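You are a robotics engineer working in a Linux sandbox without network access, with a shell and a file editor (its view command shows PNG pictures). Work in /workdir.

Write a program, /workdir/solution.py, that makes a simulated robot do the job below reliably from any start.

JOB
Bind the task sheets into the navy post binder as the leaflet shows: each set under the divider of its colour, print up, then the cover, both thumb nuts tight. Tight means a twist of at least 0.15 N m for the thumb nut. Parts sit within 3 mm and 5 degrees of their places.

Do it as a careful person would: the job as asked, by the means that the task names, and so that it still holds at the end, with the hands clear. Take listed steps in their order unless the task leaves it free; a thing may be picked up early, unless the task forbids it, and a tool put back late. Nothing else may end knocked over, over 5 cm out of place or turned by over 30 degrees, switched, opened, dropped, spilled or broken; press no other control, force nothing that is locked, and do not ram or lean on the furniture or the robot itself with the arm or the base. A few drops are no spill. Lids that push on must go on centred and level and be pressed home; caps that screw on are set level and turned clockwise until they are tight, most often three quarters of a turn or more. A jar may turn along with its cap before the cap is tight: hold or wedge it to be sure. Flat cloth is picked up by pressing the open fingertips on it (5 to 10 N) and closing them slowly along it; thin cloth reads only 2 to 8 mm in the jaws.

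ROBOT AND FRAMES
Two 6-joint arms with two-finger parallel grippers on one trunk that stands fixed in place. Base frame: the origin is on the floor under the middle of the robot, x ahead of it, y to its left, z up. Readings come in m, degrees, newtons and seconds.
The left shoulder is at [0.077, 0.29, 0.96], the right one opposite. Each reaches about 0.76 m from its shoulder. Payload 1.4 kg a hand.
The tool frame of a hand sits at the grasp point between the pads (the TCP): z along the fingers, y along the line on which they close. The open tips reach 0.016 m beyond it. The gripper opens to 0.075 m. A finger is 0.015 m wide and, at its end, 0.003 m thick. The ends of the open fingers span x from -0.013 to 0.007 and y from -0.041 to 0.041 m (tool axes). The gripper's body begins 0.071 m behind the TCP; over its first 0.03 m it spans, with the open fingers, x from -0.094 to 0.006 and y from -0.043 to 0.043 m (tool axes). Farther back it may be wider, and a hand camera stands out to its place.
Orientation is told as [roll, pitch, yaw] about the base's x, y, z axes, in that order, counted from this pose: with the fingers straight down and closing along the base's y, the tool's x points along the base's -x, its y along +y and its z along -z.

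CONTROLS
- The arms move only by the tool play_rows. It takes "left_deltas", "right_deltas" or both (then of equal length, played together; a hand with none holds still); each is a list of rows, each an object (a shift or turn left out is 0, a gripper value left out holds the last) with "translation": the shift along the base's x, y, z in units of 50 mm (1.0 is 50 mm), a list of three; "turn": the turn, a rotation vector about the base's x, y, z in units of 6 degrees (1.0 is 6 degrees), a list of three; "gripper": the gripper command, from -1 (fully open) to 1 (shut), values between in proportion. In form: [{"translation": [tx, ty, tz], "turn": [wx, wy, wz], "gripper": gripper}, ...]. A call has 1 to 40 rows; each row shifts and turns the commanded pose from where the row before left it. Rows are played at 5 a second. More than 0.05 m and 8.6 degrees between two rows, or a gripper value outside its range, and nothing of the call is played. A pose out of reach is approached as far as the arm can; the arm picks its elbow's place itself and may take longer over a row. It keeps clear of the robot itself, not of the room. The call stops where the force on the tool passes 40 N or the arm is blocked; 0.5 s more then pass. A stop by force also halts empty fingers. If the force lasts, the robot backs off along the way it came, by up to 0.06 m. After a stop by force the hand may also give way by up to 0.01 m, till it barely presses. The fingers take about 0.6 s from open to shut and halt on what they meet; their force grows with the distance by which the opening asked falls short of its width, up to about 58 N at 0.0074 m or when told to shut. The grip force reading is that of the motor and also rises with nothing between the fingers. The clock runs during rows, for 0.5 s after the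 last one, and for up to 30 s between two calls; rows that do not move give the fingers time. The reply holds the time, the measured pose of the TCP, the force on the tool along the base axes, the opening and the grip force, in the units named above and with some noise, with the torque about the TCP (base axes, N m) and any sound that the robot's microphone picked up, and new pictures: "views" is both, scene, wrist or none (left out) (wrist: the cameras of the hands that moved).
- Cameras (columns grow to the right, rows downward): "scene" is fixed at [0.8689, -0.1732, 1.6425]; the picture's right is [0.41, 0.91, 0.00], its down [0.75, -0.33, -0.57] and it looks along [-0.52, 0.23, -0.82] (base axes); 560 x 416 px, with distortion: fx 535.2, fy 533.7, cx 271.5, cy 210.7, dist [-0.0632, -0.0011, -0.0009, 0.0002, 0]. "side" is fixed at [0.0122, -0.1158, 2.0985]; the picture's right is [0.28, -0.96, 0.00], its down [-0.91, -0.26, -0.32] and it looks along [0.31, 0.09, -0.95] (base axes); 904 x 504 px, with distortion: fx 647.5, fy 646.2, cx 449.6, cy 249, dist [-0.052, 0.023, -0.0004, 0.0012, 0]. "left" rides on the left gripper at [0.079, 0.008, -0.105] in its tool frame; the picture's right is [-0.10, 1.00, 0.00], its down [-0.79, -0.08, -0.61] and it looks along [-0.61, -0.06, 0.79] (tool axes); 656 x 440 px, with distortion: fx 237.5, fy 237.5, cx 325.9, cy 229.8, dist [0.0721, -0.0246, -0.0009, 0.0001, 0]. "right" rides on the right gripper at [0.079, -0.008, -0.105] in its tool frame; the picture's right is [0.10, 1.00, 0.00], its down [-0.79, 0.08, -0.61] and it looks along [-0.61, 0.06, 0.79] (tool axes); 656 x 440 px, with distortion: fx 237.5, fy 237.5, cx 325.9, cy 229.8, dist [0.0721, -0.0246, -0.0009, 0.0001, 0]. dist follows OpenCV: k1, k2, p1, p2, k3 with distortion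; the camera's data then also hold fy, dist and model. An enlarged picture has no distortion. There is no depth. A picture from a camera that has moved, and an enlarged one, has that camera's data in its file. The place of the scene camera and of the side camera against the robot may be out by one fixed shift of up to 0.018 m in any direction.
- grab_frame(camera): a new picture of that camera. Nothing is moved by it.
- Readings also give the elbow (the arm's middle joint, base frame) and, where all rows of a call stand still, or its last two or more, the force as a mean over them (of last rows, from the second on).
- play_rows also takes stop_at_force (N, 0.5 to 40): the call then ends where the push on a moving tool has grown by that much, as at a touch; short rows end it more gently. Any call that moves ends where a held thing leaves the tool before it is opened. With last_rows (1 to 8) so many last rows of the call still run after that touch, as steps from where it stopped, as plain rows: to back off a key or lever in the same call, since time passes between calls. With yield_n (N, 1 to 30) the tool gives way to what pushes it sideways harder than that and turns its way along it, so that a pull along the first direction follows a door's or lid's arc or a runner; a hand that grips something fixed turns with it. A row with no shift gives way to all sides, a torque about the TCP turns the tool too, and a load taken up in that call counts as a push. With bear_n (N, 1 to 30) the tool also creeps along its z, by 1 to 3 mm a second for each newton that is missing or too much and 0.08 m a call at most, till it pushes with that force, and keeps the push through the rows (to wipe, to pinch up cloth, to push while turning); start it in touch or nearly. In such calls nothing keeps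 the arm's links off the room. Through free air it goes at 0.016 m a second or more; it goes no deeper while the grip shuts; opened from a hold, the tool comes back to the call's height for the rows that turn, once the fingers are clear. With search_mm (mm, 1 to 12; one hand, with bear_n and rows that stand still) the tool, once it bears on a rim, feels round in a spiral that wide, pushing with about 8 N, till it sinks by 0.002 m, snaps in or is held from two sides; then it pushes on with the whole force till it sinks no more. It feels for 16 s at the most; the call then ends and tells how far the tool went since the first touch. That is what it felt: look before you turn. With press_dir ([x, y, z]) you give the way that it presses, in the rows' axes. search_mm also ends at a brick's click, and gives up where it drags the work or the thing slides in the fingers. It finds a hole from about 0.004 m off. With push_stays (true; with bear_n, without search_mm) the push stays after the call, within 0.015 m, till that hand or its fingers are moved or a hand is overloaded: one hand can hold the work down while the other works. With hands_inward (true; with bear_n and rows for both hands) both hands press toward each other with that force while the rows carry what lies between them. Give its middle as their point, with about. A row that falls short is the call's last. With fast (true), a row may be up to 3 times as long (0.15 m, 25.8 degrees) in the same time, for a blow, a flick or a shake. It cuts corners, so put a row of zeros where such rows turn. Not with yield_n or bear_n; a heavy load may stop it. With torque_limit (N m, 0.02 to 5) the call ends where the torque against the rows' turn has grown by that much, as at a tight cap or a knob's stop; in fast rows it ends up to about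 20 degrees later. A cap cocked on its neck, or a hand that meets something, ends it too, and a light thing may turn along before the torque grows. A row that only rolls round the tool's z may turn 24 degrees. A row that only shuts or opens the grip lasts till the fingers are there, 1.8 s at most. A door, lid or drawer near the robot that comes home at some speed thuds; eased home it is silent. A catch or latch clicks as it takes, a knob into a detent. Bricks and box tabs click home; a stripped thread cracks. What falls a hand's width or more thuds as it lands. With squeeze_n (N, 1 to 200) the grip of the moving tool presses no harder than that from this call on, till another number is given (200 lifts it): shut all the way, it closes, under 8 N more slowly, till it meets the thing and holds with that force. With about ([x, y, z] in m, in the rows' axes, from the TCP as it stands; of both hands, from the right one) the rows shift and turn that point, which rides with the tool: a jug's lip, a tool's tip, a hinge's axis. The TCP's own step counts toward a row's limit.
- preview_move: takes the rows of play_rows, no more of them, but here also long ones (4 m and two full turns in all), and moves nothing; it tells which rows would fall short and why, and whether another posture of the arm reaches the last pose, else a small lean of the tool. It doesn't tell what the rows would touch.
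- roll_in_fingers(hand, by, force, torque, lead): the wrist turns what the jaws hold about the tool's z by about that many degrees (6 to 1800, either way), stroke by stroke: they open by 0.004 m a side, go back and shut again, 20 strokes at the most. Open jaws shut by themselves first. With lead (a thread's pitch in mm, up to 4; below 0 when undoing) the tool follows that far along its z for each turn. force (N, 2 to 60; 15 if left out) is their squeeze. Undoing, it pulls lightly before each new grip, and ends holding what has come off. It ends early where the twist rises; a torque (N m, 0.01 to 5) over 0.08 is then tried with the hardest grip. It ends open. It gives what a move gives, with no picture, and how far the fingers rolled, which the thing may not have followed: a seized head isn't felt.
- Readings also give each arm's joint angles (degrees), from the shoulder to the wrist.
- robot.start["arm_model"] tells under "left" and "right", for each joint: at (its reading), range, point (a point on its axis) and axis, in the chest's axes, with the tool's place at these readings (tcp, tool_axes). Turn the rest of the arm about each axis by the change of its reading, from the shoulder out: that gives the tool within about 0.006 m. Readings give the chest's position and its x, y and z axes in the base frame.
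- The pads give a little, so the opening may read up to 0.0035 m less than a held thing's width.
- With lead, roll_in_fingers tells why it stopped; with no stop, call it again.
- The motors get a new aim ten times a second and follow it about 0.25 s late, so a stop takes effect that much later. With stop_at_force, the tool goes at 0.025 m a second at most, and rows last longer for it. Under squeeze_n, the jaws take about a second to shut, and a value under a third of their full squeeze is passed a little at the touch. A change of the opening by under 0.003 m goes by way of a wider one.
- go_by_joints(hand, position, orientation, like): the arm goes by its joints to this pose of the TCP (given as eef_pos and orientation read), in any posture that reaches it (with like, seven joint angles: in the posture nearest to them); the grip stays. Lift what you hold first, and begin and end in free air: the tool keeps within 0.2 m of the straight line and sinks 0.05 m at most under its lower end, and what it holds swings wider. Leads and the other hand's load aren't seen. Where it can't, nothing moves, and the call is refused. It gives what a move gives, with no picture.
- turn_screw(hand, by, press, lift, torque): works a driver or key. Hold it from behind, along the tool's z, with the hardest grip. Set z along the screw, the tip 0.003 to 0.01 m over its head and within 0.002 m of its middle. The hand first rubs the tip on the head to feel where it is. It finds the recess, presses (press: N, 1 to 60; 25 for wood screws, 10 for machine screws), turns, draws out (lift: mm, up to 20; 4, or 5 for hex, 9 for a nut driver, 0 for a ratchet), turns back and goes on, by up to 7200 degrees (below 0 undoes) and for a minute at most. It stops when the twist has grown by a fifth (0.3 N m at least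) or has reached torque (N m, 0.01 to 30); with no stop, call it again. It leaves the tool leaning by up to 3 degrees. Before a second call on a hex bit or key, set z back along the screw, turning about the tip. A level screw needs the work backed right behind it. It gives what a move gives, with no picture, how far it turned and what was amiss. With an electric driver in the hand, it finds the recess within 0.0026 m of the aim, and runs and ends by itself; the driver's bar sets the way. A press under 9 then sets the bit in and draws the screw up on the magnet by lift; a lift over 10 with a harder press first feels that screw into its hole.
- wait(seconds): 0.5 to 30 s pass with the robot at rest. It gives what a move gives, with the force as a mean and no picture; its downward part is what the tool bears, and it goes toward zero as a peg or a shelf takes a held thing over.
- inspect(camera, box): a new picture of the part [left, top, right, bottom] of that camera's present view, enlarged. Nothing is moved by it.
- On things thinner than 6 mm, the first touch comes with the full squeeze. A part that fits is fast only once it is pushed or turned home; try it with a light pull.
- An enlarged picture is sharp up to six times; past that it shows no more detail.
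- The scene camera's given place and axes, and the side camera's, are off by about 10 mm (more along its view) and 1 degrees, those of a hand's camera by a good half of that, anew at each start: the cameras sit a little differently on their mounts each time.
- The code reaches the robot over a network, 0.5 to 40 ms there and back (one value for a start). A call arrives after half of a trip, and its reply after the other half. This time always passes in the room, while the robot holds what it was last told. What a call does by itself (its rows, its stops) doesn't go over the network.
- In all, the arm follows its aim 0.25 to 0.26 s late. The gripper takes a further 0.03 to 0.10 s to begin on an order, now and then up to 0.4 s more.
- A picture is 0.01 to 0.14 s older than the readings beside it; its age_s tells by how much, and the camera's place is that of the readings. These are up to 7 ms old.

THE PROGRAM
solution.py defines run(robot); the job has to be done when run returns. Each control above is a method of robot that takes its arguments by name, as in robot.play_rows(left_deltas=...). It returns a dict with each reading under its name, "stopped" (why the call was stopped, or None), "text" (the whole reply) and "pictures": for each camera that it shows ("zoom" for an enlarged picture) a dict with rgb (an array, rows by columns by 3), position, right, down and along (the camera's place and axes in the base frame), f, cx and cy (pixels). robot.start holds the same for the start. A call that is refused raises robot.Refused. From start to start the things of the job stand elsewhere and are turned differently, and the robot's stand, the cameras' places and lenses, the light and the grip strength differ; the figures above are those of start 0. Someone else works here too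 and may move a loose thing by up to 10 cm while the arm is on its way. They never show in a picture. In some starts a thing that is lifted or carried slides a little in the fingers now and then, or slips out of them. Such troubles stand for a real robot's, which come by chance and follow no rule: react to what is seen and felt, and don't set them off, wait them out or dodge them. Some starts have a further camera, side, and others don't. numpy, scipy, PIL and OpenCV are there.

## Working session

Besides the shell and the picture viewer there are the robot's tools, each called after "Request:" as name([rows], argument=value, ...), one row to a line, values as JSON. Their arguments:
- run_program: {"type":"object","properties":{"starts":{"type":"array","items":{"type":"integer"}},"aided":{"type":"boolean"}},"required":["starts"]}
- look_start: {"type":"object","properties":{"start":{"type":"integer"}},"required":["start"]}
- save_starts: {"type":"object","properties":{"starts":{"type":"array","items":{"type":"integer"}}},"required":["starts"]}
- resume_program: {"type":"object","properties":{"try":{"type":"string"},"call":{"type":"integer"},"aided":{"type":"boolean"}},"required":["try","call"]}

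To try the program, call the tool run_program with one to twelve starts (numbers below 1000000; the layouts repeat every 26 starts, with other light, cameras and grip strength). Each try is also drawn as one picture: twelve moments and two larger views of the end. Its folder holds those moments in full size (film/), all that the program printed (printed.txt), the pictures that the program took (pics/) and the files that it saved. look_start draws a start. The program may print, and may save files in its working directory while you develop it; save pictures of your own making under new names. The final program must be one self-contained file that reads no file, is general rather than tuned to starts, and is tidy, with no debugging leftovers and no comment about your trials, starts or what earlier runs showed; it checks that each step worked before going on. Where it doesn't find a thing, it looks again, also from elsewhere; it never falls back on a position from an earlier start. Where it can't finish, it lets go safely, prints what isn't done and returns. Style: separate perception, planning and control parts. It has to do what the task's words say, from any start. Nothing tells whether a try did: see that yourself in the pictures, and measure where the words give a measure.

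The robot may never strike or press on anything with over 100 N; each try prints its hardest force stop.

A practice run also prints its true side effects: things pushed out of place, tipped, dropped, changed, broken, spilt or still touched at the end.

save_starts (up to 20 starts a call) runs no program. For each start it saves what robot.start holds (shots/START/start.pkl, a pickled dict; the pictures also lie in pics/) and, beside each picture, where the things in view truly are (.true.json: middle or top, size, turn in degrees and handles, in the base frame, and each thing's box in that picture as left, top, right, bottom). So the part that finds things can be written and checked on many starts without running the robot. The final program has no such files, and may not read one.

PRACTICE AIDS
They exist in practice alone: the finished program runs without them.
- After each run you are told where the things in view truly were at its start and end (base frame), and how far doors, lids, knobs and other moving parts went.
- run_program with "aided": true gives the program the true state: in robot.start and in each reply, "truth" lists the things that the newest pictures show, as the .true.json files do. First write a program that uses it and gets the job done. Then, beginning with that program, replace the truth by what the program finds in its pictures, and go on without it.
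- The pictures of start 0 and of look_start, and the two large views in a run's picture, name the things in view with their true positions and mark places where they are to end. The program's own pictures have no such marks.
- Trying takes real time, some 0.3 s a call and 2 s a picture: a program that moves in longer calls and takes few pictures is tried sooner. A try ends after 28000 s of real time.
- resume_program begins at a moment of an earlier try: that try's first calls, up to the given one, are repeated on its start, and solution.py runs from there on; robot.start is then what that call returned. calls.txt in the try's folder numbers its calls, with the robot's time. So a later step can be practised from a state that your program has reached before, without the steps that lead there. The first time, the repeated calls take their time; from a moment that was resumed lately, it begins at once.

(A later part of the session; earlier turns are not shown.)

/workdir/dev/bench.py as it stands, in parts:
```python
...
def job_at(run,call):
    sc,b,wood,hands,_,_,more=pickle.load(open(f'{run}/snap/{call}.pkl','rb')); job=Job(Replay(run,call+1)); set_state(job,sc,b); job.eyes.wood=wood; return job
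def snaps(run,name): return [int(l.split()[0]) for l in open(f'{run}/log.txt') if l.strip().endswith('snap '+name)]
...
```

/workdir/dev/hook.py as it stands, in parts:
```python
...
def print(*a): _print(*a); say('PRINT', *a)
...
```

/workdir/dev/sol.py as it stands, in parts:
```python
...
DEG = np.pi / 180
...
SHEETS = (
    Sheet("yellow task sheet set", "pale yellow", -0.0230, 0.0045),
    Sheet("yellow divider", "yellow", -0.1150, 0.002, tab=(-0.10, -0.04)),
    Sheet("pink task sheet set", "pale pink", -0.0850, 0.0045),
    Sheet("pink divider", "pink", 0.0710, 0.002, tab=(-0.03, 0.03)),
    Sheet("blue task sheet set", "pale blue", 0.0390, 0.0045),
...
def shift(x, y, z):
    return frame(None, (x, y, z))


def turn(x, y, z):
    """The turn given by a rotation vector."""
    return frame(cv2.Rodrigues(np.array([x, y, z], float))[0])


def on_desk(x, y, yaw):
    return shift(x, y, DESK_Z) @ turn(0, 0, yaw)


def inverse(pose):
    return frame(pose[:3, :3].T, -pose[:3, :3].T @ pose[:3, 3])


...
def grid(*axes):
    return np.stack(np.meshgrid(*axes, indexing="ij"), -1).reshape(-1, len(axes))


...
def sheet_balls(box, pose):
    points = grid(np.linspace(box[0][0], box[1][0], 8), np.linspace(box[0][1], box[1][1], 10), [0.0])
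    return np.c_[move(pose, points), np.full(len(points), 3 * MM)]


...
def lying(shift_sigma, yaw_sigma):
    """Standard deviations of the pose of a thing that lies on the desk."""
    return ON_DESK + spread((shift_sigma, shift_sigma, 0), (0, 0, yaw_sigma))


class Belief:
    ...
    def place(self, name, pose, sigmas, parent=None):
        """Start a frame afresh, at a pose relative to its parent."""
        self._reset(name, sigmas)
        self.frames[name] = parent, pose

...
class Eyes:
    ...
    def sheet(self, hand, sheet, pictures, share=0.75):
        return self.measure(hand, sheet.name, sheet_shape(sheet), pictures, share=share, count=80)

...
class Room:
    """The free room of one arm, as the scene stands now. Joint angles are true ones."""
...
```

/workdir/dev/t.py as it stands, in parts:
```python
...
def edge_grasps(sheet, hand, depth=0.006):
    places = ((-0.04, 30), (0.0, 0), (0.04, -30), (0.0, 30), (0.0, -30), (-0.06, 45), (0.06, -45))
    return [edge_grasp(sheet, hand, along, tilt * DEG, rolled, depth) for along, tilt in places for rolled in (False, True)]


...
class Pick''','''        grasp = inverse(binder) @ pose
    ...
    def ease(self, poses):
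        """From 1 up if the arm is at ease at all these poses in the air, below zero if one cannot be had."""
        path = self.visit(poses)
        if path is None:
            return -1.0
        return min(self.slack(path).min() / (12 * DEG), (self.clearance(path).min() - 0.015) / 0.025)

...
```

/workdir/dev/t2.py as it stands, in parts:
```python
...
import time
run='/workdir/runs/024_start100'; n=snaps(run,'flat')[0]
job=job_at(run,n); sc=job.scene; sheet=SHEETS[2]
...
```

```bash
cd /workdir && export OMP_NUM_THREADS=1 OPENBLAS_NUM_THREADS=1 && cat > dev/t3.py <<'E'
from bench import *
run='/workdir/runs/024_start100'; n=snaps(run,'flat')[0]
job=job_at(run,n); sc=job.scene; sheet=SHEETS[2]; sc.fallen=[]
sc.belief.place('sorter',on_desk(.42,0.0,0),lying(.001,.01)); sc.back=0.55
R=Room(sc,'right',opening=.034,alone=True); L=Room(sc,'left',opening=.034,alone=True)
G=edge_grasps(sheet,'left'); GR=edge_grasps(sheet,'right'); best={}
for x,y,z,yaw,pitch,roll in grid([.36,.42,.48],[-.05,.05,.15],[1.04,1.1,1.16],[-60,-80,-100,-120],[-20,0,20],np.r_[0,-30,-60,-90,180,150,120,90]):
    pose=shift(x,y,z)@turn(0,0,yaw*DEG)@turn(0,pitch*DEG,0)@turn(roll*DEG,0,0)@inverse(sheet.middle)
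    ls=None
    for k in (0,2,3):
      gr=GR[k]; R.load=sheet_balls(sheet.body,inverse(gr)); e=R.ease([pose@gr,pose@gr@shift(0,0,-.07)])
      if e<0.2: continue
      ls=ls or {i:L.ease([pose@G[i],pose@G[i]@shift(0,0,-.07)]) for i in (0,2,3,4,5,10,13)}
      for i,f in ls.items():
        if min(e,f)>0.2: best.setdefault((k,i),[]).append((round(min(e,f),2),x,y,z,yaw,pitch,roll))
for i,b in sorted(best.items()): print(i,len(b),[np.array(x).round(2).tolist() for x in sorted(b)[::-1][:4]])
E
time python3 dev/t3.py
```

```text
(0, 2) 4 [[0.22, 0.48, -0.05, 1.16, -80.0, 0.0, -30.0], [0.22, 0.48, -0.05, 1.1, -80.0, 0.0, -30.0], [0.21, 0.42, -0.05, 1.04, -80.0, 0.0, -60.0], [0.21, 0.36, -0.05, 1.04, -80.0, 0.0, -60.0]]
(0, 4) 69 [[1.62, 0.48, -0.05, 1.16, -100.0, 0.0, 0.0], [1.52, 0.42, -0.05, 1.16, -100.0, 0.0, 0.0], [1.33, 0.36, 0.05, 1.16, -80.0, 0.0, -30.0], [1.33, 0.36, 0.05, 1.1, -80.0, 0.0, -30.0]]
(0, 5) 47 [[1.16, 0.42, 0.05, 1.16, -80.0, 0.0, 0.0], [1.1, 0.42, -0.05, 1.16, -100.0, 0.0, -30.0], [1.1, 0.36, 0.05, 1.16, -80.0, 0.0, 0.0], [1.06, 0.42, -0.05, 1.16, -100.0, 0.0, 0.0]]
(0, 13) 69 [[1.83, 0.48, -0.05, 1.16, -100.0, 0.0, 0.0], [1.52, 0.42, -0.05, 1.16, -100.0, 0.0, 0.0], [1.39, 0.48, 0.15, 1.16, -80.0, 0.0, 0.0], [1.28, 0.48, -0.05, 1.16, -100.0, 0.0, -30.0]]
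(2, 4) 3 [[0.54, 0.42, -0.05, 1.1, -100.0, -20.0, -30.0], [0.45, 0.42, -0.05, 1.04, -100.0, -20.0, -30.0], [0.38, 0.36, -0.05, 1.1, -100.0, -20.0, -30.0]]
(2, 10) 31 [[1.01, 0.36, -0.05, 1.16, -120.0, 0.0, 150.0], [0.96, 0.36, 0.05, 1.16, -100.0, 0.0, 150.0], [0.96, 0.36, 0.05, 1.1, -100.0, 0.0, 150.0], [0.95, 0.42, -0.05, 1.16, -120.0, 0.0, 150.0]]
(2, 13) 10 [[0.4, 0.36, -0.05, 1.16, -120.0, 0.0, 0.0], [0.4, 0.36, -0.05, 1.1, -120.0, 0.0, 0.0], [0.39, 0.42, 0.15, 1.04, -80.0, -20.0, -60.0], [0.33, 0.42, -0.05, 1.16, -120.0, 0.0, 0.0]]
(3, 10) 10 [[0.4, 0.36, -0.05, 1.16, -120.0, 0.0, 180.0], [0.4, 0.36, -0.05, 1.1, -120.0, 0.0, 180.0], [0.39, 0.42, 0.15, 1.04, -80.0, -20.0, 120.0], [0.33, 0.42, -0.05, 1.16, -120.0, 0.0, 180.0]]
(3, 13) 31 [[1.01, 0.36, -0.05, 1.16, -120.0, 0.0, -30.0], [0.96, 0.36, 0.05, 1.16, -100.0, 0.0, -30.0], [0.96, 0.36, 0.05, 1.1, -100.0, 0.0, -30.0], [0.95, 0.42, -0.05, 1.16, -120.0, 0.0, -30.0]]
real	0m33.875s
user	0m33.392s
sys	0m0.080s
```

```bash
cd /workdir/dev; wc -l src/*.py; cat src/00_head.py src/10_kin.py
```

```text
   209 src/00_head.py
   133 src/10_kin.py
   205 src/20_est.py
   343 src/30_vision.py
   162 src/40_search.py
   240 src/45_eyes.py
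   155 src/50_plan.py
   315 src/55_task.py
   119 src/60_ctl.py
   600 src/70_job.py
  2481 total
"""Binds the task sheets into the navy post binder.

The left hand turns the binder by one of its posts so that it faces the right arm, then holds
its camera over the posts. The right hand takes each sheet from the sorter, brings its holes
over the posts under that camera and lowers it. The left hand screws on the thumb nuts.

Parts: the work, geometry, kinematics, estimation, perception, planning, control, the job.
Lengths are in metres, angles in radians, poses are 4 x 4 matrices.
"""
import itertools
from contextlib import suppress
from dataclasses import dataclass

import cv2
import numpy as np
from scipy.ndimage import gaussian_filter1d
from scipy.spatial.transform import Rotation

MM = 1e-3
DEG = np.pi / 180
HANDS = ("left", "right")
OTHER = {"left": "right", "right": "left"}


class Trouble(Exception):
    """A step did not work."""


class Slipped(Trouble):
    """What a hand carried has left its fingers."""


# =============================================================================================
# The work
#
# A sheet's frame lies midway between its holes, in its middle plane: x to the fore edge, y to
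# the top of the page, z out of the print. The binder's frame has the same axes and lies on the
# desk between the posts. The sorter's frame lies on the desk under its middle, x along the slots.
# =============================================================================================

DESK_Z = 0.75
PLATE = (np.array([-0.018, -0.110, 0.0]), np.array([0.152, 0.110, 0.0033]))
POSTS = np.array([[0.0, -0.04, 0.0], [0.0, 0.04, 0.0]])
POST_RADIUS, POST_TOP = 0.0025, 0.0344
POST_BOX = np.array([[-POST_RADIUS, -POST_RADIUS, 0], [POST_RADIUS, POST_RADIUS, POST_TOP]])
THREAD_FOOT, TIP_RADIUS = 0.0254, 0.0015     # the bright end of a post, and its flat top
HOLE_RADIUS = 0.00325
NUT_RADIUS, NUT_HEIGHT = 0.0125, 0.014
NUT_FACE, NUT_HUB, NUT_BORE = 0.0121, 0.0075, 0.00284   # radii
NUT_WHEEL = 0.010                            # the height of the knurled wheel, which stands on the hub
NUT_BOX = (-np.array([NUT_RADIUS, NUT_RADIUS, NUT_HEIGHT / 2]), np.array([NUT_RADIUS, NUT_RADIUS, NUT_HEIGHT / 2]))
SORTER_BASE = (np.array([-0.105, -0.135, 0.0]), np.array([0.105, 0.135, 0.006]))
SORTER_WALLS = (np.array([-0.062, -0.122, 0.0]), np.array([0.062, 0.078, 0.052]))
BEAM = (np.array([-0.2, -0.43, 0.0]), np.array([0.16, 0.43, 0.89]))   # carries the arms
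BEAM_SLAB = (np.array([-0.2, -0.43, 0.82]), BEAM[1])
REAR_TOP = 1.02     # the leaflet


@dataclass(frozen=True)
class Sheet:
    name: str
    colour: str
    slot: float             # across the sorter
    thickness: float
    spine: float = -0.012   # x of the two long edges
    fore: float = 0.136
    half_length: float = 0.105
    tab: tuple = ()         # y from, y to

    @property
    def body(self):
        half = self.thickness / 2
        return (np.array([self.spine, -self.half_length, -half]),
                np.array([self.fore, self.half_length, half]))

    @property
    def middle(self):
        return shift((self.spine + self.fore) / 2, 0, 0)

    @property
    def boxes(self):
        if not self.tab:
            return [self.body]
        half = self.thickness / 2
        return [self.body, (np.array([self.fore, self.tab[0], -half]),
                            np.array([self.fore + 0.014, self.tab[1], half]))]

    @property
    def in_sorter(self):
        """Its pose in the sorter: spine down, print to the left."""
        axes = np.array([[0.0, 1.0, 0.0], [0.0, 0.0, 1.0], [1.0, 0.0, 0.0]])
        return frame(axes, [0.0, self.slot, SORTER_BASE[1][2] - self.spine])


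# In the order of the leaflet, from the bottom up.
SHEETS = (
    Sheet("yellow task sheet set", "pale yellow", -0.0230, 0.0045),
    Sheet("yellow divider", "yellow", -0.1150, 0.002, tab=(-0.10, -0.04)),
    Sheet("pink task sheet set", "pale pink", -0.0850, 0.0045),
    Sheet("pink divider", "pink", 0.0710, 0.002, tab=(-0.03, 0.03)),
    Sheet("blue task sheet set", "pale blue", 0.0390, 0.0045),
    Sheet("blue divider", "blue", -0.0530, 0.002, tab=(0.04, 0.10)),
    Sheet("navy binder cover", "navy", 0.0080, 0.003, spine=-0.018, fore=0.152, half_length=0.110),
)


SHEET_NAMED = {sheet.name: sheet for sheet in SHEETS}


def stack_top(count):
    """Height over the desk of the binder with so many sheets in it."""
    return PLATE[1][2] + sum(sheet.thickness for sheet in SHEETS[:count])


def bound_pose(index):
    """Pose of a bound sheet in the binder's frame."""
    return shift(0, 0, stack_top(index) + SHEETS[index].thickness / 2)


# =============================================================================================
# Geometry
# =============================================================================================

def frame(axes=None, origin=(0.0, 0.0, 0.0)):
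    pose = np.eye(4)
    if axes is not None:
        pose[:3, :3] = axes
    pose[:3, 3] = origin
    return pose


def shift(x, y, z):
    return frame(None, (x, y, z))


def turn(x, y, z):
    """The turn given by a rotation vector."""
    return frame(cv2.Rodrigues(np.array([x, y, z], float))[0])


def on_desk(x, y, yaw):
    return shift(x, y, DESK_Z) @ turn(0, 0, yaw)


def inverse(pose):
    return frame(pose[:3, :3].T, -pose[:3, :3].T @ pose[:3, 3])


def to_pose(step):
    """A shift and a rotation vector, six numbers, as a pose."""
    return shift(*step[:3]) @ turn(*step[3:])


def to_step(pose):
    return np.r_[pose[:3, 3], Rotation.from_matrix(pose[:3, :3]).as_rotvec()]


def move(pose, points):
    return np.asarray(points) @ pose[:3, :3].T + pose[:3, 3]


def yaw_of(pose):
    return np.arctan2(pose[1, 0], pose[0, 0])


def wrap(angle):
    return (angle + np.pi) % (2 * np.pi) - np.pi


def unit(vectors):
    return vectors / np.maximum(np.linalg.norm(vectors, axis=-1, keepdims=True), 1e-12)


def corners(box):
    return np.array(list(itertools.product(*zip(*box))))


def box_distance(points, pose, box):
    """Distance of points from a box, below zero inside it."""
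    local = move(inverse(pose), points)
    beyond = np.maximum(box[0] - local, local - box[1])
    return np.linalg.norm(np.maximum(beyond, 0), axis=-1) + np.minimum(beyond.max(-1), 0)


def between(start, end, share):
    """A pose on the straight way from one to another."""
    twist = Rotation.from_matrix(end[:3, :3] @ start[:3, :3].T).as_rotvec()
    return frame(turn(*share * twist)[:3, :3] @ start[:3, :3], start[:3, 3] + share * (end[:3, 3] - start[:3, 3]))


def grid(*axes):
    return np.stack(np.meshgrid(*axes, indexing="ij"), -1).reshape(-1, len(axes))


def outline(box, margin=0.0, counts=(8, 10)):
    """Points (x, y) round a box as seen from above."""
    low, high = box[0][:2] - margin, box[1][:2] + margin
    shares = grid(*(np.linspace(0, 1, count) for count in counts))
    return low + (high - low) * shares[np.abs(shares - 0.5).max(1) == 0.5]


PLATE_MIDDLE = shift(*(PLATE[0] + PLATE[1]) / 2 * [1, 1, 0])


def spread(shift_sigma, turn_sigma):
    """Six standard deviations of a pose, each triple given whole or as one number."""
    return np.r_[np.broadcast_to(shift_sigma, 3), np.broadcast_to(turn_sigma, 3)]


# =============================================================================================
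# Kinematics
# =============================================================================================

FINGERS_DOWN = frame(np.diag([-1.0, 1.0, -1.0]))
MOVING_JOINTS = [0, 1, 3, 4, 5, 6]
FULL_OPENING = 0.075
TIP_Z = 0.016           # the fingertips, along the tool's z
ROLL_AXIS_X = -0.044    # the last joint's axis, along the tool's x
WRIST_Z = -0.185        # where the last two axes meet, along the tool's z
LINK_MASSES = np.array([1.4, 1.0, 0.45, 0.4, 0.7])
JOINT_GIVE = np.array([0.0, 0.055, 0.055, 0.6, 0.9, 0.0]) * DEG   # per N m


def read_pose(reply, hand):
    axes = Rotation.from_euler("xyz", reply[f"{hand}_orientation"], degrees=True).as_matrix()
    return frame(axes, reply[f"{hand}_eef_pos"]) @ FINGERS_DOWN


def read_joints(reply, hand):
    return np.array(reply[f"{hand}_joint angles"])[MOVING_JOINTS] * DEG


class Arm:
    """The chain of one arm, as robot.start describes it."""

    def __init__(self, start, hand):
        model = start["arm_model"][hand]
        chest = frame(Rotation.from_matrix(np.array(start["chest axes"]).T).as_matrix(), start["chest position"])
        self.zero = np.array(model["at"])[MOVING_JOINTS] * DEG
        self.limits = np.array(model["range"])[MOVING_JOINTS] * DEG
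        self.points = move(chest, np.array(model["point"])[MOVING_JOINTS])
        self.axes = unit(np.array(model["axis"])[MOVING_JOINTS]) @ chest[:3, :3].T
        self.tool = chest @ frame(Rotation.from_matrix(np.array(model["tool_axes"]).T).as_matrix(), model["tcp"])
        self.cross = np.array([np.cross(np.eye(3), axis) for axis in self.axes])

    def chain(self, joints):
        """Tool poses, joint points and joint axes for one set of joint angles or many."""
        angle = (np.asarray(joints) - self.zero)[..., None, None]
        steps = np.zeros(angle.shape[:-2] + (4, 4))
        turns = np.eye(3) + np.sin(angle) * self.cross + (1 - np.cos(angle)) * (self.cross @ self.cross)
        steps[..., :3, :3] = turns
        steps[..., :3, 3] = self.points - (turns @ self.points[..., None])[..., 0]
        steps[..., 3, 3] = 1
        for i in range(1, 6):
            steps[..., i, :, :] = steps[..., i - 1, :, :] @ steps[..., i, :, :]
        points = (steps[..., :3, :3] @ self.points[..., None])[..., 0] + steps[..., :3, 3]
        axes = (steps[..., :3, :3] @ self.axes[..., None])[..., 0]
        return steps[..., 5, :, :] @ self.tool, points, axes

    def forward(self, joints):
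        return self.chain(joints)[0]

    def sag(self, joints):
        """How far the arm's weight bends the joints beyond what the motors read."""
        tool, points, axes = self.chain(joints)
        centres = np.array([(points[1] + points[2]) / 2, (points[2] + points[3]) / 2, points[4], points[5],
                            move(tool, [ROLL_AXIS_X, 0, -0.11])])
        lever = centres[None] - points[:, None]
        torque = 9.81 * LINK_MASSES * (lever[..., 0] * axes[:, 1:2] - lever[..., 1] * axes[:, 0:1])
        return JOINT_GIVE * np.triu(torque, -1).sum(1)

    def slack(self, joints, margin):
        """The least distance of a joint from its limits, less a margin."""
        return (np.minimum(joints - self.limits[:, 0], self.limits[:, 1] - joints) - margin).min(-1)

    def solve(self, pose, near=None):
        """Joint angles for a tool pose, elbow up, or None if it is too far. Limits are not checked."""
        joints = self._first_guess(pose) if near is None else np.array(near, float)
        for _ in range(25):
            tool, points, axes = self.chain(joints)
            twist = cv2.Rodrigues(pose[:3, :3] @ tool[:3, :3].T)[0].ravel()
            error = np.r_[pose[:3, 3] - tool[:3, 3], 0.2 * twist]
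            if np.linalg.norm(error) < 2e-5:
                return joints
            jacobian = np.vstack([np.cross(axes, tool[:3, 3] - points).T, 0.2 * axes.T])
            step = np.linalg.solve(jacobian.T @ jacobian + 1e-5 * np.eye(6), jacobian.T @ error)
            joints = joints + step * min(1.0, 0.4 / np.abs(step).max())
        return None

    def _first_guess(self, pose):
        """Face the wrist point, then set the three wrist joints one after the other."""
        def angle(a, b, axis):
            return np.arctan2(np.cross(a, b) @ axis, a @ b - (a @ axis) * (b @ axis))

        wrist = [ROLL_AXIS_X, 0, WRIST_Z]
        joints = np.r_[self.zero[0], np.array([50, 90, 0, 90, 0]) * DEG]
        joints[0] += angle(move(self.tool, wrist) - self.points[0], move(pose, wrist) - self.points[0], self.axes[0])
        for joint, column in ((3, 2), (4, 2), (5, 0)):
            tool, _, axes = self.chain(joints)
            joints[joint] += angle(tool[:3, column], pose[:3, column], axes[joint])
        return joints


def hand_balls(opening):
    """Balls (x, y, z, radius) that cover the gripper, in the tool's frame; the camera is apart."""
    balls = [(ROLL_AXIS_X, 0, z, 0.031) for z in (-0.115, -0.14, -0.165, -0.19)]
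    balls += [(x, y, -0.086, 0.015) for x in (-0.082, -0.057, -0.032, -0.007) for y in (-0.031, 0, 0.031)]
    for side in (-1, 1):
        for z, thickness, width in ((0.013, 0.004, 0.010), (0.005, 0.006, 0.016), (-0.005, 0.010, 0.022),
                                    (-0.017, 0.015, 0.028), (-0.032, 0.021, 0.038), (-0.048, 0.028, 0.055),
                                    (-0.062, 0.032, 0.085)):
            radius = thickness / 2
            for x in np.linspace(0.005 - radius, min(0.005 - radius, 0.005 - width + radius), 3):
                balls.append((x, side * (opening / 2 + radius), z, radius))
    return np.array(balls)


CAMERA_BALLS = np.array([(0.086, 0, -0.114, 0.022), (0.05, 0, -0.125, 0.012), (0.015, 0, -0.135, 0.012)])


def sheet_balls(box, pose):
    points = grid(np.linspace(box[0][0], box[1][0], 8), np.linspace(box[0][1], box[1][1], 10), [0.0])
    return np.c_[move(pose, points), np.full(len(points), 3 * MM)]


def arm_balls(arm, joints, opening, load=None, camera=True):
    """Centres and radii of balls that cover an arm, and a load given in its tool's frame."""
    tool, points, axes = arm.chain(joints)
    local = np.vstack([hand_balls(opening)] + [CAMERA_BALLS] * camera + ([] if load is None else [load]))
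    centres = local[:, :3] @ np.swapaxes(tool[..., :3, :3], -1, -2) + tool[..., None, :3, 3]
    shoulder, elbow, wrist, motor = (points[..., i, :] for i in (1, 2, 3, 4))
    along = unit(wrist - elbow)
    bend = elbow + 0.06 * np.cross(along, axes[..., 2, :])
    links = [(shoulder + (elbow - shoulder) * s, 0.04) for s in (0.25, 0.45, 0.65, 0.85)]
    links += [(elbow, 0.05), (bend, 0.045), (wrist, 0.042), ((wrist + motor) / 2, 0.035)]
    links += [(bend + (wrist - bend) * s, 0.034) for s in (0.2, 0.36, 0.52, 0.68, 0.84)]
    joint = tool[..., :3, :3] @ np.array([ROLL_AXIS_X, 0, WRIST_Z]) + tool[..., :3, 3]
    links += [(joint + unit(motor - joint) * 0.055, 0.042)]
    return (np.concatenate([np.stack([c for c, _ in links], -2), centres], -2),
            np.r_[[r for _, r in links], local[:, 3]])
```

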